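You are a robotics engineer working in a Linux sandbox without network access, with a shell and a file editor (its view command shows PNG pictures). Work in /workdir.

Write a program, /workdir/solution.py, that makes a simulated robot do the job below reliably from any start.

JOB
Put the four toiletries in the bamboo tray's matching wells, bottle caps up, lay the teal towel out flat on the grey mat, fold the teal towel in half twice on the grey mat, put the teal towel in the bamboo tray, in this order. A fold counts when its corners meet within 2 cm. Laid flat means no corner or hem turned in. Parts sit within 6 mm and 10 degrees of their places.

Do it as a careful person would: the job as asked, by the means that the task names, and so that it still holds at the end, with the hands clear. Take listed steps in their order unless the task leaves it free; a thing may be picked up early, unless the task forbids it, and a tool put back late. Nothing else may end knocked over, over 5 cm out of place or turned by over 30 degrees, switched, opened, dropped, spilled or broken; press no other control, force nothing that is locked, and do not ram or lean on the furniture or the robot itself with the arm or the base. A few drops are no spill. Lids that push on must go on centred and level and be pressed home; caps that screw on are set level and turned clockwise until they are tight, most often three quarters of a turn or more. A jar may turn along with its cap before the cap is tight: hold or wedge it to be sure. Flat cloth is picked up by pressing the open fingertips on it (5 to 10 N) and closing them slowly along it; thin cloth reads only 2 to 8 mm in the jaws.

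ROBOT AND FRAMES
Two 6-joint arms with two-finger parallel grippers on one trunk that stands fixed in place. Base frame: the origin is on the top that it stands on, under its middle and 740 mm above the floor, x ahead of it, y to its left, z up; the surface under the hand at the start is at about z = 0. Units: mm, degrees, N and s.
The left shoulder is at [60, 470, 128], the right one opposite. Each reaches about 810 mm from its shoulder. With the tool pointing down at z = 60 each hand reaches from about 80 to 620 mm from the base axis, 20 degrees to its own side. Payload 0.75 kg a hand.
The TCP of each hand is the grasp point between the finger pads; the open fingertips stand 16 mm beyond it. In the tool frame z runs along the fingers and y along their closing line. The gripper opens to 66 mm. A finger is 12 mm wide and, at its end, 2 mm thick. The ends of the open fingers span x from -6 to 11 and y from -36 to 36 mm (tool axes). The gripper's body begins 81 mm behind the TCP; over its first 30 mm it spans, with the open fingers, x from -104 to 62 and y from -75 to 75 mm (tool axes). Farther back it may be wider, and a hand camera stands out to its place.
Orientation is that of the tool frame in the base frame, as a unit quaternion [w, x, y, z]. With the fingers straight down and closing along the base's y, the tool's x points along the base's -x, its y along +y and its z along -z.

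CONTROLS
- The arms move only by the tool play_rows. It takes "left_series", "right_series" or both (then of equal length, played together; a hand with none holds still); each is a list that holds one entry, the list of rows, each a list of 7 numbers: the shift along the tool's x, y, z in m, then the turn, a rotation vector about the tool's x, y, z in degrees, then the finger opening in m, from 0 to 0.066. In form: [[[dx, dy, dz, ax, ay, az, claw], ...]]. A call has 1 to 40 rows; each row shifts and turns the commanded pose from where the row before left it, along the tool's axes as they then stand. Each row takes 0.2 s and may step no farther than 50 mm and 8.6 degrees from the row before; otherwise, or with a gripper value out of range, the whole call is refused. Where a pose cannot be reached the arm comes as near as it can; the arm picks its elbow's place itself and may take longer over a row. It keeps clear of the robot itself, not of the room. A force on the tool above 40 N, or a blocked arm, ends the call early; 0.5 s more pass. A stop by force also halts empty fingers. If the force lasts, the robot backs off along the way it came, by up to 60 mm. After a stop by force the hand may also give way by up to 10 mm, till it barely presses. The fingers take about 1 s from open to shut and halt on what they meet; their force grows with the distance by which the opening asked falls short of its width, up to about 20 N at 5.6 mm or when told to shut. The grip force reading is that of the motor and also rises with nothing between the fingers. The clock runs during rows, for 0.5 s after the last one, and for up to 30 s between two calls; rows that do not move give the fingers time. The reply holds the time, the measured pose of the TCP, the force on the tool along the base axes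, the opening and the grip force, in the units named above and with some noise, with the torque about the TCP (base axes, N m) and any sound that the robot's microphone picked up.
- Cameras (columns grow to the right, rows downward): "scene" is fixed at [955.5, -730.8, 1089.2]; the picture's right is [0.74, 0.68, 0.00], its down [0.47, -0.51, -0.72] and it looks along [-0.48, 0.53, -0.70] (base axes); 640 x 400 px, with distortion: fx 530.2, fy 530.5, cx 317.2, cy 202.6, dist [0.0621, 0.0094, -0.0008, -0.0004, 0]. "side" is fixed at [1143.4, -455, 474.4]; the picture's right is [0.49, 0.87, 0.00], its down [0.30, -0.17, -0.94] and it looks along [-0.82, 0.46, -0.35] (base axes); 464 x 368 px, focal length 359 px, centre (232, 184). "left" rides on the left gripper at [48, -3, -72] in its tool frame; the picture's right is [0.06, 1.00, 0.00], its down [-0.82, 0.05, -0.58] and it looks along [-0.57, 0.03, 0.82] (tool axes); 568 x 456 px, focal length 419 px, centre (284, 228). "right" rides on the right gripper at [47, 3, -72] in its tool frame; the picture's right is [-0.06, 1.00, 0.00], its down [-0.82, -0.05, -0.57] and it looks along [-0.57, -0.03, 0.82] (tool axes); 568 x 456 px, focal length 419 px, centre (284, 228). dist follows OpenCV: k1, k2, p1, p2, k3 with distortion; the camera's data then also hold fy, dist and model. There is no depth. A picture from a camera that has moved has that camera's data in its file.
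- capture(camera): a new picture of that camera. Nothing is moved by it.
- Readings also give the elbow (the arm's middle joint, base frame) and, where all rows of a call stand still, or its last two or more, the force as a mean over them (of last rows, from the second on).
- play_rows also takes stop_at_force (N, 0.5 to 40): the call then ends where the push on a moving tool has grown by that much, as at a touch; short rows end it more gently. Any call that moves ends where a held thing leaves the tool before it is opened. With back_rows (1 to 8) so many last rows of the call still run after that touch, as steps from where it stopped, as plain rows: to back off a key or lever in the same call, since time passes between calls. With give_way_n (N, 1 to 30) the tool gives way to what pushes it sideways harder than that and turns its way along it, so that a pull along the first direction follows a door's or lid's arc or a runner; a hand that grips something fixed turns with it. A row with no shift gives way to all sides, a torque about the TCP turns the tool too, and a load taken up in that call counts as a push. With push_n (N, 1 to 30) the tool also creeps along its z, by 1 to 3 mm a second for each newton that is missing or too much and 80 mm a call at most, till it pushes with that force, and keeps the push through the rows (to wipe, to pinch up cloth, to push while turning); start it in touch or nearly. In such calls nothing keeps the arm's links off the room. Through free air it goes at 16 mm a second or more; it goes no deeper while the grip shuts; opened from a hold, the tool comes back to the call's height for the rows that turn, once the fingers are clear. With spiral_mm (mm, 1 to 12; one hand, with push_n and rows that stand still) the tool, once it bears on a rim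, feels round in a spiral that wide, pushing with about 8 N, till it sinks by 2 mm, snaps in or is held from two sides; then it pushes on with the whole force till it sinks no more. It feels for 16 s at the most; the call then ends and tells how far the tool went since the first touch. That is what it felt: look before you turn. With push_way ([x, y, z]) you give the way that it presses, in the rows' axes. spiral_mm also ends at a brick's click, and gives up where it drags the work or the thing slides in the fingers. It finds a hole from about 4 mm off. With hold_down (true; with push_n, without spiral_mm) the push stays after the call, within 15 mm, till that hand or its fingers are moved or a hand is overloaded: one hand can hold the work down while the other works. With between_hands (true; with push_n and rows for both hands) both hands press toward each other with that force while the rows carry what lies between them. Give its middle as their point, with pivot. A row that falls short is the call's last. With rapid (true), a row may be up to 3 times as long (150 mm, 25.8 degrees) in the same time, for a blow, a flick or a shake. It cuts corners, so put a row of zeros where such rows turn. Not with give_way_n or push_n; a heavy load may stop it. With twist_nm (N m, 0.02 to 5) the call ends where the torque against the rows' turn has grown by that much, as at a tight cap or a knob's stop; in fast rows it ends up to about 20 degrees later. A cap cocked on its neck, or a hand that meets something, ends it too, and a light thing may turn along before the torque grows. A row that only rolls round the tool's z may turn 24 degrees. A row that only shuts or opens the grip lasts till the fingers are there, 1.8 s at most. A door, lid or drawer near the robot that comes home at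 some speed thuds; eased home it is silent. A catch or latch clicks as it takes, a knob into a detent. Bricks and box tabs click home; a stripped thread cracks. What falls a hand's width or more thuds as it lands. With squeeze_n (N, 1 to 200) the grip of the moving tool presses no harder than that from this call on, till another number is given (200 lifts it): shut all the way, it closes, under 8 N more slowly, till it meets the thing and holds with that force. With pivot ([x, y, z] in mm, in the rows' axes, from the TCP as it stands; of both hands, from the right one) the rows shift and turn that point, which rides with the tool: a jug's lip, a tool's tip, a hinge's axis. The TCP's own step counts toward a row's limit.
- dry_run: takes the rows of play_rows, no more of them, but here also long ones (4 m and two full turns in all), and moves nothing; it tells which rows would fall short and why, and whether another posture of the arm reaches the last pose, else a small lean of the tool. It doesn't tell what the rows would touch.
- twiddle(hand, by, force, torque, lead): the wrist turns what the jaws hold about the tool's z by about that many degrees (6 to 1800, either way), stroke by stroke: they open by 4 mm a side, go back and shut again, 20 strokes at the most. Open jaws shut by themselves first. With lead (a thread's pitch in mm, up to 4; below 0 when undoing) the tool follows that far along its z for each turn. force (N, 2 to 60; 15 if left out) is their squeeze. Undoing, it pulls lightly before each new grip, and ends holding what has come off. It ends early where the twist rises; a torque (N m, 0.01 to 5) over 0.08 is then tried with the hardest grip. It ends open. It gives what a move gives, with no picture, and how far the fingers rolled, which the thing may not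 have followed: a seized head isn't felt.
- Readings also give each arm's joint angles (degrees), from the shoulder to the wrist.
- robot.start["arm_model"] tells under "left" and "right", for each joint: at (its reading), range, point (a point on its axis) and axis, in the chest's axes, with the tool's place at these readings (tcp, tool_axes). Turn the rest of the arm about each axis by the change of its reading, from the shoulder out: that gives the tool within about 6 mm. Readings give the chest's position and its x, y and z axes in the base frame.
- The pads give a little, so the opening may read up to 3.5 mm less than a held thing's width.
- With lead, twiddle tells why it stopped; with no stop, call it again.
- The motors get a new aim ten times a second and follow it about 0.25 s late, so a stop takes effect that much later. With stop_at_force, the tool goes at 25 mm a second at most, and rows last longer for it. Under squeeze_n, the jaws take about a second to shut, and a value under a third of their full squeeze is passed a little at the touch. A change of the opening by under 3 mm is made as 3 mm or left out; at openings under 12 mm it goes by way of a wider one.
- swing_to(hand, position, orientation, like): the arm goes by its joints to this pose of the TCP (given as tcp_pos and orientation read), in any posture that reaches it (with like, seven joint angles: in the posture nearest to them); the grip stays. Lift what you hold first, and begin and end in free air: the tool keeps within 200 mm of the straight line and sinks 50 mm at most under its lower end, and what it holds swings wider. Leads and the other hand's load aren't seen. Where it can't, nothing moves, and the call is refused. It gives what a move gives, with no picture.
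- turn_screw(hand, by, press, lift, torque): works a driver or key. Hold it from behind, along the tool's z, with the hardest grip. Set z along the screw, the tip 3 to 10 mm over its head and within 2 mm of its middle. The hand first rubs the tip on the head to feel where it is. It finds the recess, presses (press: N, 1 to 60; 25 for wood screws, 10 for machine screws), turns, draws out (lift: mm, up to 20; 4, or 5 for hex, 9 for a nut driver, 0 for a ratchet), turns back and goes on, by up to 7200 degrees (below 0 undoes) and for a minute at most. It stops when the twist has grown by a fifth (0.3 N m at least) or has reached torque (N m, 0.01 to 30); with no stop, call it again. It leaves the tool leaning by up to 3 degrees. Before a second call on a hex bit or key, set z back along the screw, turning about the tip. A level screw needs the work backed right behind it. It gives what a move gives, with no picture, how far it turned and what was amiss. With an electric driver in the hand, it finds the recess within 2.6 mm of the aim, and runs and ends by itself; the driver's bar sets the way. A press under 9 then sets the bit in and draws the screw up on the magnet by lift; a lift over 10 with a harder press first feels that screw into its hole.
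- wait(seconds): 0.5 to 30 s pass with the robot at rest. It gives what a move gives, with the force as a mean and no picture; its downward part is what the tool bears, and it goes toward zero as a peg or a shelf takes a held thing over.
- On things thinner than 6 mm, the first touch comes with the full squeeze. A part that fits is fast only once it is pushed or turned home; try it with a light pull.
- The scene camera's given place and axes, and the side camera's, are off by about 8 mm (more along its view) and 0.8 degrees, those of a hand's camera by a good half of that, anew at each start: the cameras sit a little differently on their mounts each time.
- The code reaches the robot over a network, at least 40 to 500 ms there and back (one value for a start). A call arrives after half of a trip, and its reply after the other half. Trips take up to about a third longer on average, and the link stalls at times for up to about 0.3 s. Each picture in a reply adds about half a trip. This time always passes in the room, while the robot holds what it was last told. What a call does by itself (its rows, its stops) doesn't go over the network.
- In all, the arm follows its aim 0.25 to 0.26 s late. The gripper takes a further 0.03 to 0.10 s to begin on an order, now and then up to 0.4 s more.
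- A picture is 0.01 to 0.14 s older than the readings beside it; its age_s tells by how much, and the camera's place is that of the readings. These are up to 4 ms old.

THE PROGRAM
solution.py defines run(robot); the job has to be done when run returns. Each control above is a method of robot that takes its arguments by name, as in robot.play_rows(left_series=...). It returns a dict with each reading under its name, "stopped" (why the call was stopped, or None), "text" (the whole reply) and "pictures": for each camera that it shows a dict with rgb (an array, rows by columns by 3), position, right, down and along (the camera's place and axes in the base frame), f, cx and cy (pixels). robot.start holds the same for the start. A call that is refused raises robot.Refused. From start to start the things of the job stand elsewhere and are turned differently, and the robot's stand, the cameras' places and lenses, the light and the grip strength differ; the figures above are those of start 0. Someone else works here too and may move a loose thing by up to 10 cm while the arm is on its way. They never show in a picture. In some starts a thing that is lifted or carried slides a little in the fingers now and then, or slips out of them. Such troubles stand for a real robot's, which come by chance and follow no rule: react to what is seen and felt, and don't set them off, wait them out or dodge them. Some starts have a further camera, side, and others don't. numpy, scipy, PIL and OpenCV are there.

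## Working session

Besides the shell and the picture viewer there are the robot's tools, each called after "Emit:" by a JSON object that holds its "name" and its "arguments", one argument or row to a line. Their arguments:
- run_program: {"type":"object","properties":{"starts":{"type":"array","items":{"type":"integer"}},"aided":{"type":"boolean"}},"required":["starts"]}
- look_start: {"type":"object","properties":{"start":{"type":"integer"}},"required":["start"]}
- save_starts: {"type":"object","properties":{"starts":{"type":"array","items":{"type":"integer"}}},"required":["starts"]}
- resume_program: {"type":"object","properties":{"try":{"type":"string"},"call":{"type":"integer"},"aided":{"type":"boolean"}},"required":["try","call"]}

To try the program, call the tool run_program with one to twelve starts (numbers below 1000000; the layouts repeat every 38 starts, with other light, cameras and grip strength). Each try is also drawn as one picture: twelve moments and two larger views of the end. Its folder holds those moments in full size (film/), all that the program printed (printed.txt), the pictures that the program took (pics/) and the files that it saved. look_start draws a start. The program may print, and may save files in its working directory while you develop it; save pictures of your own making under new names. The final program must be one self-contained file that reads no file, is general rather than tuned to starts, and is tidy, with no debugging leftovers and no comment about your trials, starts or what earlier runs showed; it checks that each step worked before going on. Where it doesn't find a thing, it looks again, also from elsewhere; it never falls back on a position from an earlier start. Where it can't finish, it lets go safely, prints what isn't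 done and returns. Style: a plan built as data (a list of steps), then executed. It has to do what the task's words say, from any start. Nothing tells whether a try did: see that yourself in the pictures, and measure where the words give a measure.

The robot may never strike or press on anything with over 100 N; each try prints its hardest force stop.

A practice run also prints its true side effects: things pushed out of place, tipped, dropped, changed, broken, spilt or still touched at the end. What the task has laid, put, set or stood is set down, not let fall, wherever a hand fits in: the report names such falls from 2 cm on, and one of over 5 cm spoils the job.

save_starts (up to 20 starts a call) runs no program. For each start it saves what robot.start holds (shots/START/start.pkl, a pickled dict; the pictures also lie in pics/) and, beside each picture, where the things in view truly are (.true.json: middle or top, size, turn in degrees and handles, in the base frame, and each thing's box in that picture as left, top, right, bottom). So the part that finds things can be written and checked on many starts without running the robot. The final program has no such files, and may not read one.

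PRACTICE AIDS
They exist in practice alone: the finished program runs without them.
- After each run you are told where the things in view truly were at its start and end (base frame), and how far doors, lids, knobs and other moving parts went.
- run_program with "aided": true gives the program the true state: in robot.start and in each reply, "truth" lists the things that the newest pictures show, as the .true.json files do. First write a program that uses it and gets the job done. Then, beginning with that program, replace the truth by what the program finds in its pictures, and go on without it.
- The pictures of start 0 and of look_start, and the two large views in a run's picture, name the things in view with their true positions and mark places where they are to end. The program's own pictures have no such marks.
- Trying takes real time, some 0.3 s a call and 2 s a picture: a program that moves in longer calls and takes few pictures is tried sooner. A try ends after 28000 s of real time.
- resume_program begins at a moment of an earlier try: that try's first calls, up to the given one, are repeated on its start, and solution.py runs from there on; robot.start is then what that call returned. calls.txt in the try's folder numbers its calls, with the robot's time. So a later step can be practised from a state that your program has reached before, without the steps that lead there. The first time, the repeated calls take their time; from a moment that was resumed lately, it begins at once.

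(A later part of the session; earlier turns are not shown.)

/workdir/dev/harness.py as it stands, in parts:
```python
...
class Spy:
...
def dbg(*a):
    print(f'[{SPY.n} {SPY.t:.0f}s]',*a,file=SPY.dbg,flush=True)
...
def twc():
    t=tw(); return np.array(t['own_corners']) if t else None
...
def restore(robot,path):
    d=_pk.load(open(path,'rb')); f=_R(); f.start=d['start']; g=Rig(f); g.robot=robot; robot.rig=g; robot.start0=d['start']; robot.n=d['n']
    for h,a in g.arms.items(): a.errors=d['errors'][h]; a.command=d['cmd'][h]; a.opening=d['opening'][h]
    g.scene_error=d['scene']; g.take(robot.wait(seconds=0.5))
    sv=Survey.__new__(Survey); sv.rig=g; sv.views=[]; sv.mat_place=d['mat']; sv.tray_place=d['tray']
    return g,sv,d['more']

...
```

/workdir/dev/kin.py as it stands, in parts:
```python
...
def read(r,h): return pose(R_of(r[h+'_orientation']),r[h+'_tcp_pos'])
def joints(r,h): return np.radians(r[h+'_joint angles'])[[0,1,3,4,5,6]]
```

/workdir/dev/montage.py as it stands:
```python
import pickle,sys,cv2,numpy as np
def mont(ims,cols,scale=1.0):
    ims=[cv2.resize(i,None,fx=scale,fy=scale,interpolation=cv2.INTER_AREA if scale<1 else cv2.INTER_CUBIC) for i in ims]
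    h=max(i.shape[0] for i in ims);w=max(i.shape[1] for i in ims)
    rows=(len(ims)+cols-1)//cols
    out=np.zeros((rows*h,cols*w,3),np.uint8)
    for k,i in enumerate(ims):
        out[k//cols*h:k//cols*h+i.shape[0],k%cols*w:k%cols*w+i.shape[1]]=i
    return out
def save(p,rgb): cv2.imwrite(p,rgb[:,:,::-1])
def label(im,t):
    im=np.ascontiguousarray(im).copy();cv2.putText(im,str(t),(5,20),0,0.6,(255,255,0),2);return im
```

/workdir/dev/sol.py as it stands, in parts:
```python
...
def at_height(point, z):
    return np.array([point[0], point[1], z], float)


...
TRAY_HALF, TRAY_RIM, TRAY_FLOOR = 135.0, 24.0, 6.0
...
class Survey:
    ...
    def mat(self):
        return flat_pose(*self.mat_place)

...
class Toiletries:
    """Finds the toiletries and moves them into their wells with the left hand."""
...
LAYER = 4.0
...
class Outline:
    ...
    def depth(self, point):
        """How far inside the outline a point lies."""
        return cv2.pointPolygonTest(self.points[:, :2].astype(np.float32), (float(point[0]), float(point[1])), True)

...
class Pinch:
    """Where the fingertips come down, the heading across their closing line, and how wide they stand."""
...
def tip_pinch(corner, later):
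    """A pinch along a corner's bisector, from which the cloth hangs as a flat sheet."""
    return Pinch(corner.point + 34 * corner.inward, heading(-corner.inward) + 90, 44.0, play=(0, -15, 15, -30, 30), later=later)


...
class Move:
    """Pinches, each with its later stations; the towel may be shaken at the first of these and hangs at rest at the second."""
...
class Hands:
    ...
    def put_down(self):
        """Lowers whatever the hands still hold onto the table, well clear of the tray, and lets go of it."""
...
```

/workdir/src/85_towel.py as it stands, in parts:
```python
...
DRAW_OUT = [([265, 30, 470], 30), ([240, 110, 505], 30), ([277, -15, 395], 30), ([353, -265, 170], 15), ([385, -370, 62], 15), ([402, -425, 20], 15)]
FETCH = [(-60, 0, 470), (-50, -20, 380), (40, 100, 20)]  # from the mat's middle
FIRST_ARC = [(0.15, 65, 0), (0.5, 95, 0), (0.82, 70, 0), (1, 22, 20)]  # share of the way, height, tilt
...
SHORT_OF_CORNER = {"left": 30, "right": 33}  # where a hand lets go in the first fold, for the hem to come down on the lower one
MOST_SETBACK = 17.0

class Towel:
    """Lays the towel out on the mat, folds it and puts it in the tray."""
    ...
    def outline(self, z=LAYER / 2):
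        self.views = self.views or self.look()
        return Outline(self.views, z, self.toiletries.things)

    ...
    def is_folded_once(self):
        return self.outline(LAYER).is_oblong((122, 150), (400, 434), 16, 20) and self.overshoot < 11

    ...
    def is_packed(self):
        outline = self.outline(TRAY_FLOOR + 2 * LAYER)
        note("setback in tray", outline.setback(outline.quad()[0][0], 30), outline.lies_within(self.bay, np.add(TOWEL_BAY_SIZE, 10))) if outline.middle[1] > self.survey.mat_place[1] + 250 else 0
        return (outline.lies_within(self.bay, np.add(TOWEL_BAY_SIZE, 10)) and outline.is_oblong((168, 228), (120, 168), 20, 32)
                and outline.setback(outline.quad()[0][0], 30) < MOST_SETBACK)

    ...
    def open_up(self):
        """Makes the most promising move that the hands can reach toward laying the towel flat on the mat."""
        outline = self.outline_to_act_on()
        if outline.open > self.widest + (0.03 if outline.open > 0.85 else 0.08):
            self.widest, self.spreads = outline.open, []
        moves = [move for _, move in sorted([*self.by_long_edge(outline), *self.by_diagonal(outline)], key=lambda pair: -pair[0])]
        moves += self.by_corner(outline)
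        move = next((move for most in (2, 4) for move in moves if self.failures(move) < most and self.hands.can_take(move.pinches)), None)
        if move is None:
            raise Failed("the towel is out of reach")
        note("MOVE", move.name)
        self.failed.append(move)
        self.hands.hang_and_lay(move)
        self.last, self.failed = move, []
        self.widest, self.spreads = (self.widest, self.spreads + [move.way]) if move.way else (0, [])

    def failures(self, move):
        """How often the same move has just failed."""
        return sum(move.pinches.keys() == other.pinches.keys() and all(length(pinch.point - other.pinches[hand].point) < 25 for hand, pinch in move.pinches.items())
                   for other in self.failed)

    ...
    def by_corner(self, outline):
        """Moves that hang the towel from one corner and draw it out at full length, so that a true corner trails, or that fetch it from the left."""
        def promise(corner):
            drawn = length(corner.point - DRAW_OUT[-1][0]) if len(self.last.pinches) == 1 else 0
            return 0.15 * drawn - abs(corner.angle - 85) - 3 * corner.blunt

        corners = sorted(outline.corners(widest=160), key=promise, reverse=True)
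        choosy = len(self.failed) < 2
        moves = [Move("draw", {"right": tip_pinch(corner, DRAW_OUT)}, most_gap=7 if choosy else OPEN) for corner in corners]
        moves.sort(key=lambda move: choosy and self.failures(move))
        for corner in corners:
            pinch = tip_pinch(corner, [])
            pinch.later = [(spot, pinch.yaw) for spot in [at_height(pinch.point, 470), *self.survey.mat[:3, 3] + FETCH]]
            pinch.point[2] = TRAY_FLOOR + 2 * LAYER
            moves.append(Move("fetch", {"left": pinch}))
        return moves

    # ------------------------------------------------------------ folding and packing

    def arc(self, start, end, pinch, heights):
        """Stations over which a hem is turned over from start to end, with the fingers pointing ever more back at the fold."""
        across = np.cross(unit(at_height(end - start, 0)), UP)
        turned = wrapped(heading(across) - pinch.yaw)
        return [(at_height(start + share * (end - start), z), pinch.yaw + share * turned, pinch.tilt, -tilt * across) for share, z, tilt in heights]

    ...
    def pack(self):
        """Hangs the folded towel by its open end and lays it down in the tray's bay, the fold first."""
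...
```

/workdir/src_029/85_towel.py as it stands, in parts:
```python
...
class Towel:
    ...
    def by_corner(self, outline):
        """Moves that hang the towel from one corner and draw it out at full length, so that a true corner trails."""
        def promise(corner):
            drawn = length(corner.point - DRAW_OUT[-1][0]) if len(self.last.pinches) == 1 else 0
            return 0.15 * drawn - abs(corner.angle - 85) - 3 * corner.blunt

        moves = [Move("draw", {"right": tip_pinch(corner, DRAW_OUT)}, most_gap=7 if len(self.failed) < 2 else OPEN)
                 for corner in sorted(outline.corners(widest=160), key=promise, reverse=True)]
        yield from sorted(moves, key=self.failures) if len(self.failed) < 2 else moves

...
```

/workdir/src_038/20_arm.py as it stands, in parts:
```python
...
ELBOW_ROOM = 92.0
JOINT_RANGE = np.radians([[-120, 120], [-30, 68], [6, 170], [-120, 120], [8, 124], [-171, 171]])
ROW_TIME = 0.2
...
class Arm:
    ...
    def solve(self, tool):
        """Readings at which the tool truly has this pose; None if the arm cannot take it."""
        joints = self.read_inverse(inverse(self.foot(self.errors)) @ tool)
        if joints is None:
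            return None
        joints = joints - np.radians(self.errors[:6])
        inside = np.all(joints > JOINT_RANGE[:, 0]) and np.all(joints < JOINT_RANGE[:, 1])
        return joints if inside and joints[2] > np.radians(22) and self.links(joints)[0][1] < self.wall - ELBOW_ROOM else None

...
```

View /workdir/runs/039_start66/film.png

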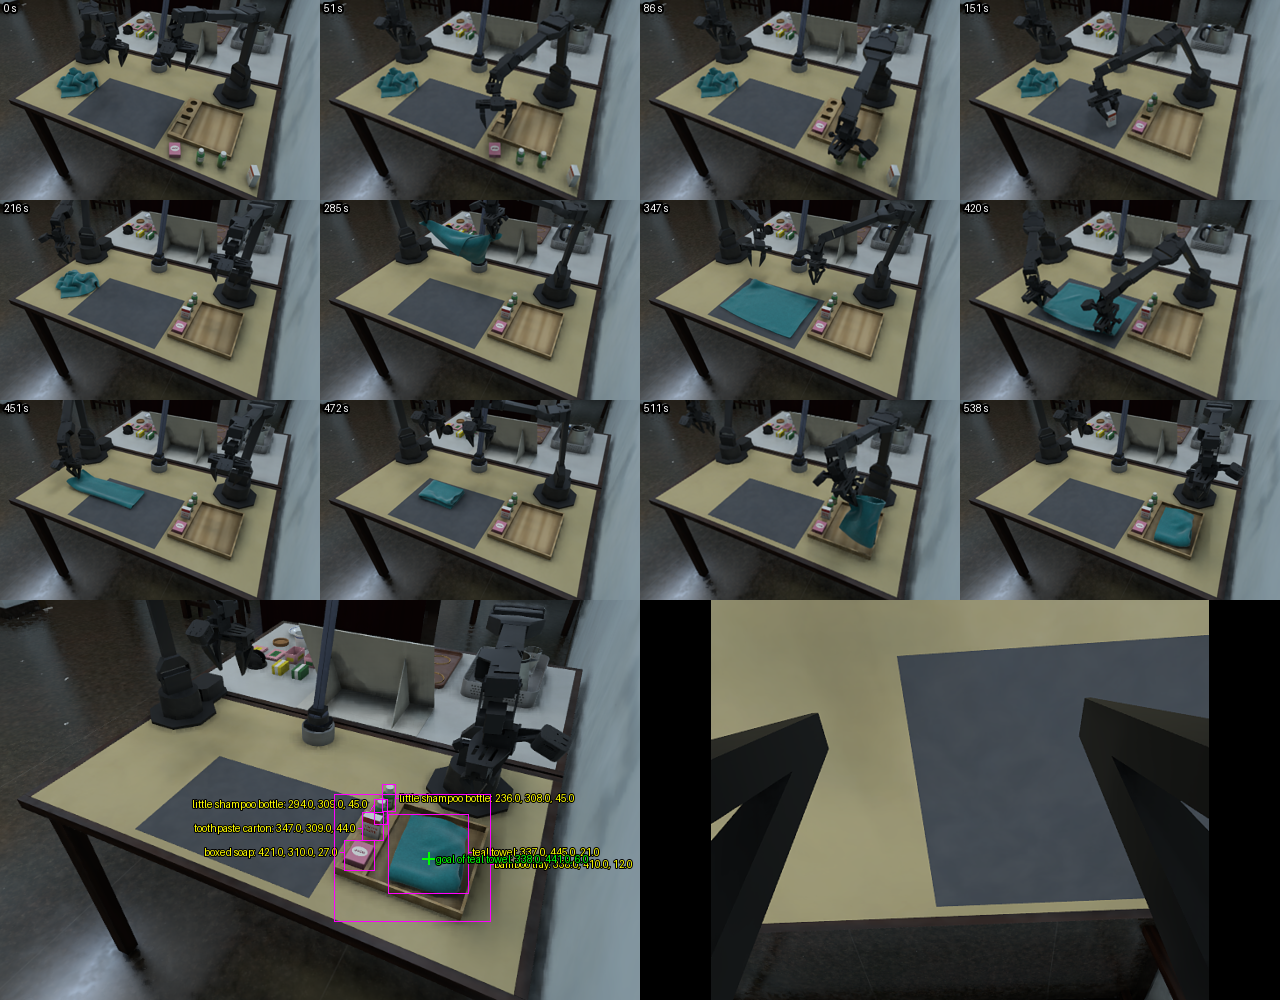

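```bash
cd /workdir && cat dev/exp_k2.py; cat > /tmp/a.py <<'E'
import sys; sys.path.insert(0,'/workdir/dev')
from off import *
for run in sorted(glob.glob('runs/039_*')):
    m=[]
    with open(run+'/log.pkl','rb') as f:
        i=0
        while True:
            try: n,kw,d=pickle.load(f)
            except EOFError: break
            if 'left_joint angles' in d: m.append((max(d['left_joint angles'][3],d['right_joint angles'][3]),i))
            i+=1
    print(run,sorted(m)[::-1][:12:2])
E
timeout 300 python3 /tmp/a.py; grep -E "MOVE fetch" -A12 runs/039_start65/dbg.txt | cut -c1-200 | head -40; head -5 runs/034_start30/dbg.txt; tail -5 runs/038_start30/dbg.txt
```

```text
def step_note(plan): return ''
def pairs():
    C=twc(); d=np.linalg.norm(C[:,None,:2]-C[None,:,:2],axis=2); return d[np.triu_indices(4,1)].round().astype(int).tolist()
STATE='/workdir/runs/034_start30/folded.pkl'
def run(robot):
    robot=Spy(robot)
    try:
        g,sv,more=restore(robot,STATE); g.arms['left'].wall=sv.tray_place[1]+285
        T=Towel(g,sv,Toiletries(g,sv)); T.pack(); T.is_packed(); dbg(pairs(), np.array(tw()['centre'])-T.bay[:3,3], (np.array([c.point for c in T.outline(14).quad()[0]])-T.bay[:3,3]).round().tolist())
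    except Exception: dbg(_tb.format_exc())
runs/039_start62 [(145.4, 301), (140.1, 302), (130.8, 205), (130.3, 245), (128.3, 117), (124.2, 115)]
runs/039_start63 [(137.2, 380), (134.9, 225), (134.4, 185), (133.5, 401), (132.7, 205), (132.6, 440)]
runs/039_start64 [(146.1, 371), (139.6, 372), (135.6, 295), (131.3, 314), (131.3, 232), (131.1, 254)]
runs/039_start65 [(156.5, 287), (147.6, 312), (147.5, 313), (146.3, 310), (144.4, 309), (130.2, 90)]
runs/039_start66 [(161.8, 299), (141.0, 138), (141.0, 134), (140.9, 135), (140.0, 139), (139.8, 133)]
runs/039_start67 [(145.5, 333), (139.9, 334), (133.8, 238), (130.2, 196), (130.0, 277), (126.9, 218)]
runs/039_start68 [(146.6, 347), (138.5, 348), (134.7, 249), (128.4, 291), (127.9, 206), (121.8, 294)]
runs/039_start69 [(163.5, 281), (140.1, 282), (137.6, 69), (135.8, 66), (135.0, 64), (133.0, 60)]
runs/039_start70 [(157.0, 305), (141.5, 306), (135.6, 69), (133.6, 66), (133.2, 64), (131.4, 60)]
runs/039_start71 [(157.0, 346), (141.8, 347), (131.5, 88), (129.8, 85), (129.5, 83), (126.9, 79)]
runs/039_start72 [(153.3, 357), (147.3, 358), (129.0, 283), (128.5, 282), (126.5, 318), (125.2, 174)]
runs/039_start73 [(135.2, 275), (135.1, 411), (134.8, 413), (134.6, 380), (134.6, 376), (134.5, 381)]
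[295 551s] MOVE fetch
[295 551s] pinch left [460. 409.  14.] [ 0.  0. -1.] 0
[298 561s] pressed [ 0.4 -0.7  2.7]
[298 561s] shut left 42.8 16.9
[299 563s] STOP stopped in row 4 (left hand): the held thing left the tool; the commanded pose is now the measured one
[299 563s] shut left 12.8 3.7
[301 571s] gaps 0.0
[301 571s] FAILED the left hand has no hold on the towel
[306 578s] caught? right 0.03
[308 578s] look open 0.25 top 46.0 own [[301, 366, 9], [299, 365, 15], [301, 368, 22], [320, 363, 33]] seen [(304, 370, 88), (454, 535, 91), (489, 384, 93), (318, 498, 104)]
[308 578s] MOVE fetch
[308 578s] pinch left [328. 394.  14.] [ 0.3 -0.3 -0.9] 0
[311 588s] pressed [3.7 0.2 4.5]
[312 590s] shut left 43.6 16.5
[313 592s] STOP stopped in row 4 (left hand): the held thing left the tool; the commanded pose is now the measured one
[313 592s] shut left 12.2 3.6
[315 600s] gaps 4.4
[319 609s] hanging [[348, -7, 102], [382, 73, 3], [360, 59, 234], [372, 4, 479]]
[325 622s] caught? right 0.04
[327 622s] look open 0.29 top 54.0 own [[383, -70, 3], [380, 60, 2], [412, 122, 9], [515, 139, 7]] seen [(332, 123, 86), (516, 137, 94), (467, -95, 96), (387, -72, 104)]
[327 622s] MOVE draw
[327 622s] pinch right [361. 106.   0.] [-0.   0.3 -0.9] 30
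[330 632s] pressed [0.7 2.2 6.3]
[0 0s] sound {('left', 'mat'): 0, ('right', 'mat'): 0, ('left', 'tray'): 0}
[23 31s] sound {('left', 'mat'): 359, ('right', 'mat'): 538, ('left', 'tray'): 800}
[23 31s] DONE find the mat and the tray pairs [105, 182, 126, 239, 230, 202]
[28 35s] look open 0.32 top 66.0 own [[486, -422, 3], [404, -488, 12], [427, -250, 3], [596, -361, 3]] seen [(415, -473, 73), (418, -239, 78), (599, -360, 90), (554, -445, 122), (480, -485, 130)]
[28 35s] MOVE draw
[133 223s] hanging [[484, 328, 218], [482, 328, 225], [494, 313, 255], [502, 317, 252]]
[135 228s] held [[324, 276, 24], [318, 278, 29], [307, 279, 62], [315, 283, 64]]
[142 237s] look open 0.25 top 42.0 own [[290, 274, 9], [292, 272, 14], [289, 278, 20], [298, 276, 33]] seen [(294, 285, 90), (489, 297, 93), (477, 427, 94), (300, 413, 95)]
[144 239s] oblong? [136.2 203.5 145.4 183.4] 3.94 [89, 87, 97, 95] [3.8 4.8 1.4 2.1] 0.23
[144 239s] [3, 4, 8, 7, 7, 9] [ 2.2  0.7 21. ] [[-96.0, -68.0, 0.0], [108.0, -62.0, 0.0], [91.0, 82.0, 0.0], [-91.0, 68.0, 0.0]]
```

```bash
cd /workdir && python3 - <<'E'
p='src/20_arm.py'; s=open(p).read()
s=s.replace('[6, 170], [-120, 120], [8, 124], [-171, 171]])','[22, 160], [-120, 120], [8, 124], [-171, 171]])')
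s=s.replace('return joints if inside and joints[2] > np.radians(22) and self.links','return joints if inside and self.links')
open(p,'w').write(s)
p='src/85_towel.py'; s=open(p).read()
s=s.replace('self.overshoot < 11','self.overshoot < 6').replace('MOST_SETBACK = 17.0','MOST_SETBACK = 18.0')
s=s.replace('''FETCH = [(-60, 0, 470), (-50, -20, 380), (40, 100, 20)]  # from the mat's middle''','''FETCH = [(-100, 170, 540), (-60, 20, 500), (-50, -40, 300), (20, 20, 25)]  # from the mat's middle''')
s=s.replace('''        for corner in corners:
            pinch = tip_pinch(corner, [])
            pinch.later = [(spot, pinch.yaw) for spot in [at_height(pinch.point, 470), *self.survey.mat[:3, 3] + FETCH]]
            pinch.point[2] = TRAY_FLOOR + 2 * LAYER
            moves.append(Move("fetch", {"left": pinch}))
        return moves
''','''        return moves

    def by_fetching(self, outline):
        """Moves that lift the towel over the toiletries onto the mat. Held near its middle, it hangs the least far down."""
        places = sorted((point for point in (outline.middle + outline.points[::12]) / 2 if outline.depth(point) > 25), key=lambda point: -outline.depth(point))
        for point in [outline.middle] * (outline.depth(outline.middle) > 25) + places:
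            later = [(spot, 0) for spot in [at_height(point, FETCH[0][2]), *self.survey.mat[:3, 3] + FETCH]]
            yield Move("fetch", {"left": Pinch(at_height(point, TRAY_FLOOR + 3 * LAYER), 0, 56.0, play=(0, -45, 45, 90), later=later)})
''')
s=s.replace('''        """Moves that hang the towel from one corner and draw it out at full length, so that a true corner trails, or that fetch it from the left."""''','''        """Moves that hang the towel from one corner and draw it out at full length, so that a true corner trails."""''')
s=s.replace('''        moves.sort(key=lambda move: choosy and self.failures(move))
        return moves
''','''        return sorted(moves, key=lambda move: choosy and self.failures(move))
''')
s=s.replace("        moves += self.by_corner(outline)\n","        moves += [*self.by_corner(outline), *self.by_fetching(outline)]\n")
open(p,'w').write(s)
E
grep -n "JOINT_RANGE" src/*.py
cat > dev/exp_k3.py <<'E'
def step_note(plan): return ''
def pairs():
    C=twc(); d=np.linalg.norm(C[:,None,:2]-C[None,:,:2],axis=2); return d[np.triu_indices(4,1)].round().astype(int).tolist()
STATE='/workdir/runs/034_start30/folded.pkl'
def run(robot):
    robot=Spy(robot)
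    try:
        g,sv,more=restore(robot,STATE); g.arms['left'].wall=sv.tray_place[1]+285
        T=Towel(g,sv,Toiletries(g,sv)); T.pack(); T.is_packed(); dbg(pairs())
        for _ in range(3):
            try: T.open_up(); break
            except Failed as e: dbg('FAILED',e); T.hands.put_down()
        T.outline()
    except Exception: dbg(_tb.format_exc())
E
python3 dev/build.py dev/exp_k3.py;  timeout 550 python3 dev/fake.py runs/029_start24 runs/029_start28 runs/029_start2 2>&1 | grep -E -B2 "fetch|pack|FAIL"
```

```text
src/20_arm.py:10:JOINT_RANGE = np.radians([[-120, 120], [-30, 68], [22, 160], [-120, 120], [8, 124], [-171, 171]])
src/20_arm.py:88:        inside = np.all(joints > JOINT_RANGE[:, 0]) and np.all(joints < JOINT_RANGE[:, 1])
  ok fold2 0.3 room 92
      pinch left [329.  38.   7.] [-0.   -0.24 -0.97] 0
  ok pack 0.6 room 13
  ok strip left 0.1 room 146
  ok strip right 0.1 room 233
      MOVE fetch
      pinch left [411. 324.  18.] [ 0.  0. -1.] 0
  ok fetch 2.4 room 23
--
  ok fold2 0.3 room 165
      pinch left [278.  38.   7.] [-0.   -0.24 -0.97] 0
  ok pack 0.6 room 10
  ok strip left 0.1 room 144
  ok strip right 0.1 room 162
      MOVE fetch
      pinch left [360. 426.  18.] [ 0.  0. -1.] 0
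  ok fetch 2.0 room 23
--
  ok fold2 0.3 room 131
      pinch left [273.  38.   7.] [ 0.   -0.24 -0.97] 0
  ok pack 0.6 room 11
  ok strip left 0.1 room 146
  ok strip right 0.1 room 193
      MOVE fetch
      pinch left [354. 377.  18.] [ 0.  0. -1.] 0
  ok fetch 2.3 room 23
```

Emit:
{"name": "resume_program", "arguments": {
  "try": "034_start30",
  "call": 109,
  "aided": true
}}

```text
start 30: the program ran to its end; ended at 281 s after 57 calls; force stops 0; side effects: none; picture: runs/040_start30/film.png
truly, at the start (base frame, mm): boxed soap middle [568.0, 205.0, 11.0], turned 176.0 degrees; toothpaste carton middle [603.0, 295.0, 38.0], turned 137.0 degrees; little shampoo bottle middle [549.0, 518.0, 39.0], turned -135.0 degrees; little shampoo bottle middle [604.0, 379.0, 39.0], turned -76.0 degrees; teal towel middle [461.0, -388.0, 20.0], its own corners [[486.0, -422.0, 3.0], [404.0, -488.0, 12.0], [427.0, -250.0, 3.0], [596.0, -361.0, 3.0]], 32% lying open; grey mat top [435.0, -80.0, 0.0], turned 90.0 degrees; bamboo tray top [388.0, 341.0, 6.0], turned 90.0 degrees; bamboo tray middle [388.0, 310.0, 12.0], turned 90.0 degrees
truly, at the end (base frame, mm): boxed soap middle [568.0, 205.0, 11.0], turned 176.0 degrees; toothpaste carton middle [603.0, 295.0, 38.0], turned 137.0 degrees; little shampoo bottle middle [549.0, 518.0, 39.0], turned -135.0 degrees; little shampoo bottle middle [604.0, 379.0, 39.0], turned -76.0 degrees; teal towel middle [435.0, -74.0, 21.0], its own corners [[364.0, -119.0, 3.0], [350.0, -117.0, 28.0], [342.0, -103.0, 30.0], [359.0, -112.0, 47.0]], 22% lying open; grey mat top [435.0, -80.0, 0.0], turned 90.0 degrees; bamboo tray top [388.0, 341.0, 6.0], turned 90.0 degrees; bamboo tray middle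 [388.0, 310.0, 12.0], turned 90.0 degrees
```

```bash
cd /workdir; tail -16 runs/040_start30/dbg.txt | cut -c1-220
```

```text
[129 212s] gaps 11.8
[133 223s] hanging [[484, 329, 219], [482, 329, 227], [495, 316, 257], [502, 318, 254]]
[135 228s] held [[323, 275, 24], [317, 278, 29], [307, 282, 62], [313, 282, 64]]
[142 237s] look open 0.25 top 42.0 own [[289, 275, 9], [290, 274, 15], [287, 279, 20], [297, 275, 32]] seen [(489, 298, 90), (292, 286, 90), (475, 429, 95), (297, 412, 96)]
[144 240s] setback in tray 12.05 True
[144 240s] oblong? [136.3 203.8 145.4 182.3] 5.37 [90, 89, 97, 100] [5.6 3.6 1.5 0.4] 0.23
[144 240s] [1, 4, 8, 6, 7, 11]
[144 240s] MOVE fetch
[144 240s] pinch left [389. 354.  18.] [ 0.  0. -1.] 0
[147 248s] pressed [0.4 0.7 1. ]
[147 248s] shut left 55.7 13.4
[148 250s] STOP stopped in row 3 (left hand): the held thing left the tool; the commanded pose is now the measured one
[151 253s] shut left 35.2 11.9
[154 258s] gaps 9.3
[158 268s] hanging [[308, 39, 306], [287, 53, 432], [265, 50, 452], [275, 39, 467]]
[166 280s] look open 0.22 top 63.0 own [[364, -119, 3], [350, -117, 28], [342, -103, 30], [359, -112, 47]] seen [(489, 19, 90), (551, -105, 95), (338, -92, 110), (398, -14, 143)]
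```

View /workdir/runs/040_start30/film.png

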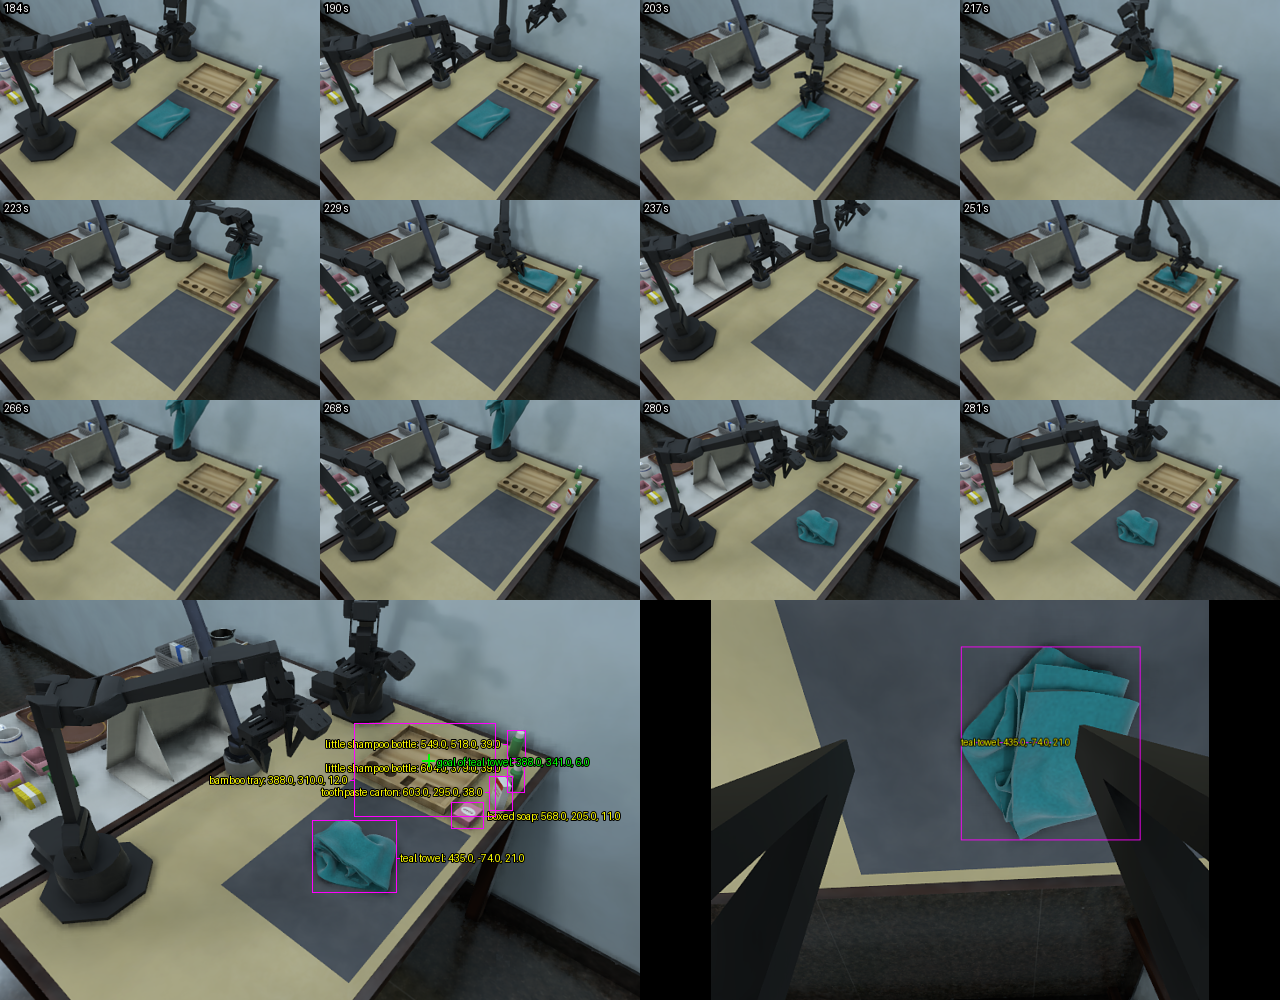

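```bash
cd /workdir && cat src/30_view.py src/40_survey.py
```

```text
# ---------------------------------------------------------------- pictures

FINGER_PIECES = [np.array([[x, y, z] for z, xs, ys in piece for x in xs for y in ys], float) for piece in (
    [(16, (-2, 10), (0, 2)), (-24, (-8, 19), (0, 14)), (-52, (-13, 24), (0, 24))],
    [(-42, (-30, 24), (2, 45)), (-60, (-60, 24), (2, 45))])]


def box_points(low, high, step):
    """Points all over the faces of a box."""
    axes = [np.linspace(a, b, int(np.ceil((b - a) / step)) + 1) for a, b in zip(low, high)]
    points = np.stack(np.meshgrid(*axes), axis=-1).reshape(-1, 3)
    return points[np.any((points == low) | (points == high), axis=1)]


def finger_pieces(gap):
    """The convex pieces of both fingers, in the tool frame."""
    return [(piece + [0, gap / 2, 0]) * [1, side, 1] for side in (-1, 1) for piece in FINGER_PIECES]


BODY_PIECES = [box_points([-104, -75, -111], [62, 75, -81], 19), box_points([26, -24, -100], [74, 24, -54], 16),
               box_points([-45, -45, -240], [45, 45, -111], 45)]


def limb_points(arm):
    """Clouds of points whose hulls hold an arm."""
    elbow, wrist, _ = arm.links(arm.joints)
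    ball = box_points([-55] * 3, [55] * 3, 110)
    return [carry(arm.pose, piece) for piece in finger_pieces(arm.gap) + BODY_PIECES] + [np.r_[ball + elbow, ball + end] for end in (wrist, arm.shoulder)]


def given_camera_pose(picture):
    axes = np.column_stack([picture["right"], picture["down"], picture["along"]])
    return pose(Rotation.from_matrix(axes).as_matrix(), picture["position"])


def sample(image, pixels, order=1):
    return ndimage.map_coordinates(image, [pixels[..., 1], pixels[..., 0]], order=order, mode="nearest")


class View:
    """A picture without lens distortion, its colour measures and the way to its camera's true pose."""

    def __init__(self, rig, camera, picture):
        self.rig, self.camera = rig, camera
        self.arm = rig.arms.get(camera)
        self.given_pose = given_camera_pose(picture)
        self.focal = np.array([picture["f"], picture.get("fy", picture["f"])])
        self.centre = np.array([picture["cx"], picture["cy"]]) - 0.5
        rgb = np.asarray(picture["rgb"], np.float32)
        if "dist" in picture:
            lens = np.array([[self.focal[0], 0, self.centre[0]], [0, self.focal[1], self.centre[1]], [0, 0, 1]])
            rgb = cv2.undistort(rgb, lens, np.asarray(picture["dist"], float))
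        self.rgb = cv2.GaussianBlur(rgb, (0, 0), 0.7)
        red, green, blue = np.moveaxis(self.rgb, 2, 0)
        self.light = self.rgb.mean(axis=2)
        self.yellow = ((red + green) / 2 - blue) / (self.light + 10)
        self.red = (red - green) / (self.light + 10)
        self.size = np.array(self.light.shape[::-1])
        self.tones = np.stack([np.log(self.light + 10), 1.5 * self.yellow, 1.5 * self.red], axis=-1)
        self.paint = {"pink": (self.red > 0.18) & (self.yellow < 0.5 * self.red) & (self.light > 40),
                      "red": (self.red > 0.5) & (self.yellow > 0.4 * self.red) & (self.light > 20),
                      "green": (self.red < -0.25) & (self.yellow > -0.06) & (self.light > 20),
                      "glossy": (self.red < 0.2) & (self.yellow > -0.15) & (self.light > 15),
                      "white": (np.abs(self.red) < 0.18) & (self.yellow < 0.16) & (self.light > 40)}
        self.limbs = [cloud for arm in rig.arms.values() if arm is not self.arm for cloud in limb_points(arm)]
        if self.arm:
            self.joints, self.gap = self.arm.joints.copy(), self.arm.gap

    def pose_with(self, errors):
        if self.arm:
            return self.arm.true_pose(self.joints, errors) @ self.arm.mount(errors)
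        return self.given_pose @ nudge(errors)

    @property
    def pose(self):
        return self.pose_with(self.arm.errors if self.arm else self.rig.scene_error)

    def project(self, points, camera=None):
        local = carry(inverse(self.pose if camera is None else camera), points)
        return local[..., :2] / np.maximum(local[..., 2:], 1.0) * self.focal + self.centre

    def ground(self, pixels, z=0.0):
        """Where the rays of pixels meet the level z."""
        camera = self.pose
        flat = (np.asarray(pixels, float) - self.centre) / self.focal
        rays = np.concatenate([flat, np.ones_like(flat[..., :1])], axis=-1) @ camera[:3, :3].T
        return camera[:3, 3] + rays * ((z - camera[2, 3]) / np.minimum(rays[..., 2:], -1e-3))

    def inside(self, pixels, margin=2):
        return np.all((pixels >= margin) & (pixels <= self.size - 1 - margin), axis=-1)

    def top_view(self, image, low, high, step, z=0.0):
        """A measure of this picture laid out on a level grid: rows run along x, columns along y; nan where unseen."""
        x, y = np.meshgrid(np.arange(low[0], high[0], step), np.arange(low[1], high[1], step), indexing="ij")
        pixels = self.project(np.stack([x, y, np.full_like(x, z, float)], axis=-1))
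        return np.where(self.inside(pixels), sample(image, pixels), np.nan)

    def cover(self, clouds, margin=4):
        """True where the hulls of these clouds of points are in the picture."""
        mask = np.zeros(self.light.shape, np.uint8)
        for cloud in clouds:
            if carry(inverse(self.pose), cloud)[:, 2].min() > 5:
                cv2.fillConvexPoly(mask, cv2.convexHull(np.clip(self.project(cloud), -5000, 5000).round().astype(np.int32)), 1)
        return cv2.dilate(mask, np.ones((2 * margin + 1, 2 * margin + 1))) > 0

    def at(self, image, pixels):
        """The image's values at the nearest pixels."""
        cells = np.clip(np.rint(pixels), 0, self.size - 1).astype(int)
        return image[cells[..., 1], cells[..., 0]]

    @cached_property
    def fingers(self):
        """True where the camera's own fingers hide the room."""
        mask = np.zeros(self.light.shape, np.uint8)
        if self.arm:
            for piece in finger_pieces(self.gap):
                corners = self.project(piece, self.arm.mount())
                cv2.fillConvexPoly(mask, cv2.convexHull(np.clip(corners, -5000, 5000).round().astype(np.int32)), 1)
        return cv2.dilate(mask, np.ones((9, 9))) > 0

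    def find_edges(self, edges, camera, reach, test, hidden=None):
        """Seeks each edge point across its edge, up to reach pixels away, where test(inner, outer) holds.

        Gives the indices of the points found, their pixels and the edges' normals in the picture.
        """
        pixels = self.project(edges.points, camera)
        tangents = self.project(edges.points + 0.5 * edges.tangents, camera) - pixels
        outward = self.project(edges.points + 0.5 * edges.outward, camera) - pixels
        normals = unit(tangents[:, ::-1] * [1, -1])
        normals *= np.where(np.sum(normals * outward, axis=1) < 0, -1, 1)[:, None]
        steps = np.arange(-reach - 3, reach + 3.01, 0.5)
        lines = pixels[:, None] + normals[:, None] * steps[None, :, None]
        usable = self.inside(lines, 1) & (carry(inverse(camera), edges.points)[:, 2:] > 20)
        if hidden is not None:
            usable &= sample(hidden.astype(np.uint8), lines, 0) == 0
        colours = np.stack([sample(image, lines) for image in (self.light, self.yellow, self.red)])
        count = len(steps) - 12
        inner, outer = (Colour(*colours[:, :, first:first + count]) for first in (1, 11))
        slope = (colours[0, :, 7:7 + count] - colours[0, :, 5:5 + count]) * np.sign(outer.light - inner.light)
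        strength = slope * (test(inner, outer) & usable[:, :count] & usable[:, 12:])
        index, best = np.arange(len(pixels)), np.clip(np.argmax(strength, axis=1), 1, count - 2)
        before, peak, after = (slope[index, best + k] for k in (-1, 0, 1))
        found = (strength[index, best] > 3) & (peak >= np.maximum(before, after))
        offset = steps[best + 6] + 0.25 * (before - after) / np.minimum(before - 2 * peak + after, -1e-6)
        return index[found], (pixels + normals * offset[:, None])[found], normals[found]


@dataclass
class Colour:
    light: np.ndarray
    yellow: np.ndarray
    red: np.ndarray


@dataclass
class Edges:
    """Points on the edges of a thing, each with its edge's direction and the way out."""
    points: np.ndarray
    tangents: np.ndarray
    outward: np.ndarray

    def __add__(self, other):
        return Edges(np.r_[self.points, other.points], np.r_[self.tangents, other.tangents], np.r_[self.outward, other.outward])

    def moved(self, frame):
        return Edges(carry(frame, self.points), self.tangents @ frame[:3, :3].T, self.outward @ frame[:3, :3].T)


def straight_edge(start, end, outward, step):
    start, end = np.array(start, float), np.array(end, float)
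    count = max(2, int(length(end - start) / step))
    points = start + (end - start) * ((np.arange(count) + 0.5) / count)[:, None]
    return Edges(points, np.tile(unit(end - start), (count, 1)), np.tile(np.array(outward, float), (count, 1)))


def rectangle_edges(centre, size, step):
    corners = np.add(centre, np.array([[-1, -1, 0], [1, -1, 0], [1, 1, 0], [-1, 1, 0]]) * [size[0] / 2, size[1] / 2, 0])
    sides = [straight_edge(a, b, np.cross(unit(b - a), UP), step) for a, b in zip(corners, np.roll(corners, -1, axis=0))]
    return sum(sides[1:], sides[0])


def circle_edges(centre, radius, count=24):
    outward = np.array([along(angle) for angle in np.arange(count) * 360 / count])
    return Edges(centre + radius * outward, np.cross(UP, outward), outward)


# ---------------------------------------------------------------- the mat, the tray and the arms' errors

MAT_SIZE = np.array([340.0, 470.0])
TRAY_HALF, TRAY_RIM, TRAY_FLOOR = 135.0, 24.0, 6.0
TOWEL_BAY, TOWEL_BAY_SIZE = np.array([0.0, 31.0, TRAY_RIM]), (258.0, 196.0)
BOTTLE_WELLS = [np.array([-102.5, -101.4, TRAY_RIM]), np.array([-45.2, -101.4, TRAY_RIM])]
CARTON_WELL = np.array([8.7, -101.3, TRAY_RIM])
SOAP_WELL = np.array([84.0, -101.5, TRAY_RIM])
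MAT_EDGES = rectangle_edges([0, 0, 0], MAT_SIZE, 6)
TRAY_EDGES = (circle_edges(BOTTLE_WELLS[0], 17) + circle_edges(BOTTLE_WELLS[1], 17) + rectangle_edges(CARTON_WELL, (23, 43), 4)
              + rectangle_edges(SOAP_WELL, (67, 50), 5) + rectangle_edges(TOWEL_BAY, TOWEL_BAY_SIZE, 8))
CLOSE_TRAY_EDGES = (circle_edges(BOTTLE_WELLS[0], 17, 48) + circle_edges(BOTTLE_WELLS[1], 17, 48) + rectangle_edges(CARTON_WELL, (23, 43), 2)
                    + rectangle_edges(SOAP_WELL, (67, 50), 3) + rectangle_edges(TOWEL_BAY, TOWEL_BAY_SIZE, 5))
FINGER_EDGES = (straight_edge([0.5, 33, 16], [8, 33, 16], [0, 0, 1], 1.2) + straight_edge([-1.8, 33, 14], [-6.7, 33, -16], [-1, 0, 0], 3)
                + straight_edge([0.5, -33, 16], [8, -33, 16], [0, 0, 1], 1.2) + straight_edge([-1.8, -33, 14], [-6.7, -33, -16], [-1, 0, 0], 3))
ARM_SPREAD = np.array([1.5, 1, 1, 3, 2, 2] + [3, 3, 3, 0.5, 0.5, 0.5] + [4, 4, 2, 0.3, 0.3, 0.3])
SCENE_SPREAD = np.array([8, 8, 12, 0.8, 0.8, 0.8])
WALL_BEYOND_TRAY = 285.0
TABLE_AREA = (100, -800), (800, 800)

# Where the hands look from: x and y from the mat's middle, height, yaw and lean.
HIGH_VIEWS = [{"left": (-120, 270, 280, -20, -15), "right": (-90, -170, 290, -45, -25)},
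              {"left": (-60, 340, 220, 60, -25), "right": (-60, -60, 220, 80, 10)}]
LOW_VIEWS = [{"left": (30, 230, 150, 90, 10), "right": (50, -240, 140, 90, 10)},
             {"left": (-170, 220, 140, 45, 10), "right": (-170, -140, 140, 90, -35)},
             {"left": (-170, 340, 140, -45, -35), "right": (-170, 40, 130, 45, 10)},
             {"left": (-60, 230, 140, -45, -15), "right": (-170, -140, 130, 0, 10)},
             {"left": (-170, 140, 130, -90, 10), "right": (-60, -160, 130, -45, 10)}]
ASIDE = {"right": (-90, -300, 250, 0, 0)}


def mat_border(inner, outer):
    return (outer.yellow - inner.yellow > 0.22) & (inner.red > -0.3) & (inner.light > 0.3 * outer.light) & (outer.light > 1.2 * inner.light)


def well_border(inner, outer):
    return (outer.yellow > 0.1) & (inner.yellow > 0.05) & (outer.light > 1.15 * inner.light)


def finger_border(inner, outer):
    return (inner.light < 60) & (outer.light > 1.6 * inner.light + 5)


def best_fit(view, measure, edges, z, yaws, width):
    """Place and yaw at which a measure rises the most from inside the edges to outside; also that mean rise."""
    step = 3.0
    top = view.top_view(measure, *TABLE_AREA, step, z)
    top = np.nan_to_num(top, nan=np.nanmedian(top)).astype(np.float32)
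    half = int(length(edges.points[:, :2]).max() / step) + 5
    best = (-np.inf, None)
    for yaw in yaws:
        turned = edges.moved(flat_pose(0, 0, yaw))
        pattern = np.zeros((2 * half + 1, 2 * half + 1), np.float32)
        for sign in (-1, 1):
            cells = ((turned.points + sign * width * turned.outward)[:, :2] / step).round().astype(int) + half
            np.add.at(pattern, tuple(cells.T), sign / len(cells))
        score = cv2.filter2D(top, -1, pattern, borderType=cv2.BORDER_REPLICATE)
        cell = np.unravel_index(score.argmax(), score.shape)
        best = max(best, (score[cell], [*(TABLE_AREA[0] + step * np.array(cell)), yaw]), key=lambda pair: pair[0])
    return np.array(best[1], float), best[0]


class Survey:
    """Finds the mat and the tray and, from their edges in all pictures together, the errors of arms and cameras."""

    def __init__(self, rig):
        self.rig, self.views = rig, []
        self.mat_place, self.tray_place = np.zeros((2, 3))

    def measure(self):
        """Looks at the mat and the tray from many sides, first from high up, and fits all errors to what is seen."""
        scene = self.rig.look("scene")
        self.views = [scene]
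        self.mat_place = best_fit(scene, np.clip(scene.yellow, -0.15, 0.25), MAT_EDGES, 0, range(-20, 21, 2), 7)[0]
        self.adjust([8, 5, 3], with_tray=False)
        for views, reaches in ((HIGH_VIEWS, [60, 30, 15]), (LOW_VIEWS, [30, 15])):
            for places in views:
                self.go_to(places)
                self.views += [self.rig.look(hand) for hand in HANDS]
            self.adjust(reaches, with_tray=False)
            self.find_tray(scene)
            self.adjust([10, 5, 3, 3])
        self.rig.arms["left"].wall = self.tray_place[1] + WALL_BEYOND_TRAY
        self.go_to(ASIDE)

    def go_to(self, places):
        self.rig.move({hand: pose(pointing(yaw, lean), self.mat[:3, 3] + [x, y, z]) for hand, (x, y, z, yaw, lean) in places.items()}, rest=1)

    def is_sound(self):
        """Whether each hand has seen the mat's edges, and the left one the tray's, just where the fit puts them."""
        counts = {("left", "mat"): 0, ("right", "mat"): 0, ("left", "tray"): 0}
        for view in self.views:
            for name, points, _, _ in self.matches(view, 2, True):
                if (view.camera, name) in counts:
                    counts[view.camera, name] += len(points)
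        note("sound", counts)
        return min(counts.values()) > 60

    def find_tray(self, scene):
        wood = np.log(scene.light + 5) * (scene.yellow > 0.1)
        shade = np.where(wood > 0, wood - ndimage.gaussian_filter(wood, 6) / np.maximum(ndimage.gaussian_filter((wood > 0) * 1.0, 6), 0.01), 0)
        self.tray_place = best_fit(scene, np.clip(shade, -0.3, 0.3), TRAY_EDGES, TRAY_RIM, range(-180, 180, 3), 4)[0]

    @property
    def mat(self):
        return flat_pose(*self.mat_place)

    @property
    def tray(self):
        return flat_pose(*self.tray_place)

    def matches(self, view, reach, with_tray):
        """Edge points found in a view, as (frame's name, points in that frame, pixels, normals)."""
        camera, hidden = view.pose, view.fingers
        found = []
        for name, edges, frame, test in [("mat", MAT_EDGES, self.mat, mat_border), ("tray", TRAY_EDGES, self.tray, well_border)][:1 + with_tray]:
            index, pixels, normals = view.find_edges(edges.moved(frame), camera, reach, test, hidden)
            found.append((name, edges.points[index], pixels, normals))
        if view.arm and view.gap > OPEN - 0.5:
            index, pixels, normals = view.find_edges(FINGER_EDGES, view.arm.mount(), 1.5 * reach, finger_border)
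            found.append(("fingers", FINGER_EDGES.points[index], pixels, normals))
        return found

    def adjust(self, reaches, with_tray=True):
        """Matches edges and fits all errors in turn, seeking the edges ever nearer to where they are expected."""
        arms = self.rig.arms
        spread = np.r_[ARM_SPREAD, ARM_SPREAD, SCENE_SPREAD, np.full(6, 1e3)]
        for reach in reaches:
            matched = [(view, self.matches(view, reach if view.arm else min(reach, 3 if self.views[1:] else 8), with_tray)) for view in self.views]

            def misfits(values):
                errors = {"left": values[:18], "right": values[18:36], "scene": values[36:42]}
                frames = {"mat": flat_pose(*values[42:45]), "tray": flat_pose(*values[45:])}
                result = []
                for view, found in matched:
                    camera = view.pose_with(errors[view.camera])
                    for name, points, pixels, normals in found:
                        if name == "fingers":
                            shown = view.project(points, view.arm.mount(errors[view.camera]))
                        else:
                            shown = view.project(carry(frames[name], points), camera)
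                        result.append(np.sum((shown - pixels) * normals, axis=1))
                return np.concatenate(result)

            values = np.r_[arms["left"].errors, arms["right"].errors, self.rig.scene_error, self.mat_place, self.tray_place]
            middle = np.r_[np.zeros(42), values[42:]]
            values, self.misfit, self.info = robust_fit(misfits, values, middle, spread, max(0.6, reach / 5))
            arms["left"].errors, arms["right"].errors, self.rig.scene_error, self.mat_place, self.tray_place = np.split(values, [18, 36, 42, 45])


def robust_fit(misfits, values, middle, spread, scale, rounds=2):
    """Gauss-Newton fit that discounts misfits beyond scale and holds the values near their middle."""
    for _ in range(rounds):
        base = misfits(values)
        slopes = np.column_stack([(misfits(values + 0.01 * axis) - base) / 0.01 for axis in np.eye(len(values))])
        step = np.zeros(len(values))
        for _ in range(8):
            weights = 1 / (1 + ((base + slopes @ step) / scale) ** 2) / (2 * scale) ** 2
            information = slopes.T @ (slopes * weights[:, None]) + np.diag(spread ** -2.0)
            step = -np.linalg.solve(information, slopes.T @ (weights * base) + (values - middle) / spread ** 2)
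        values = values + step
    return values, misfits(values), information
```

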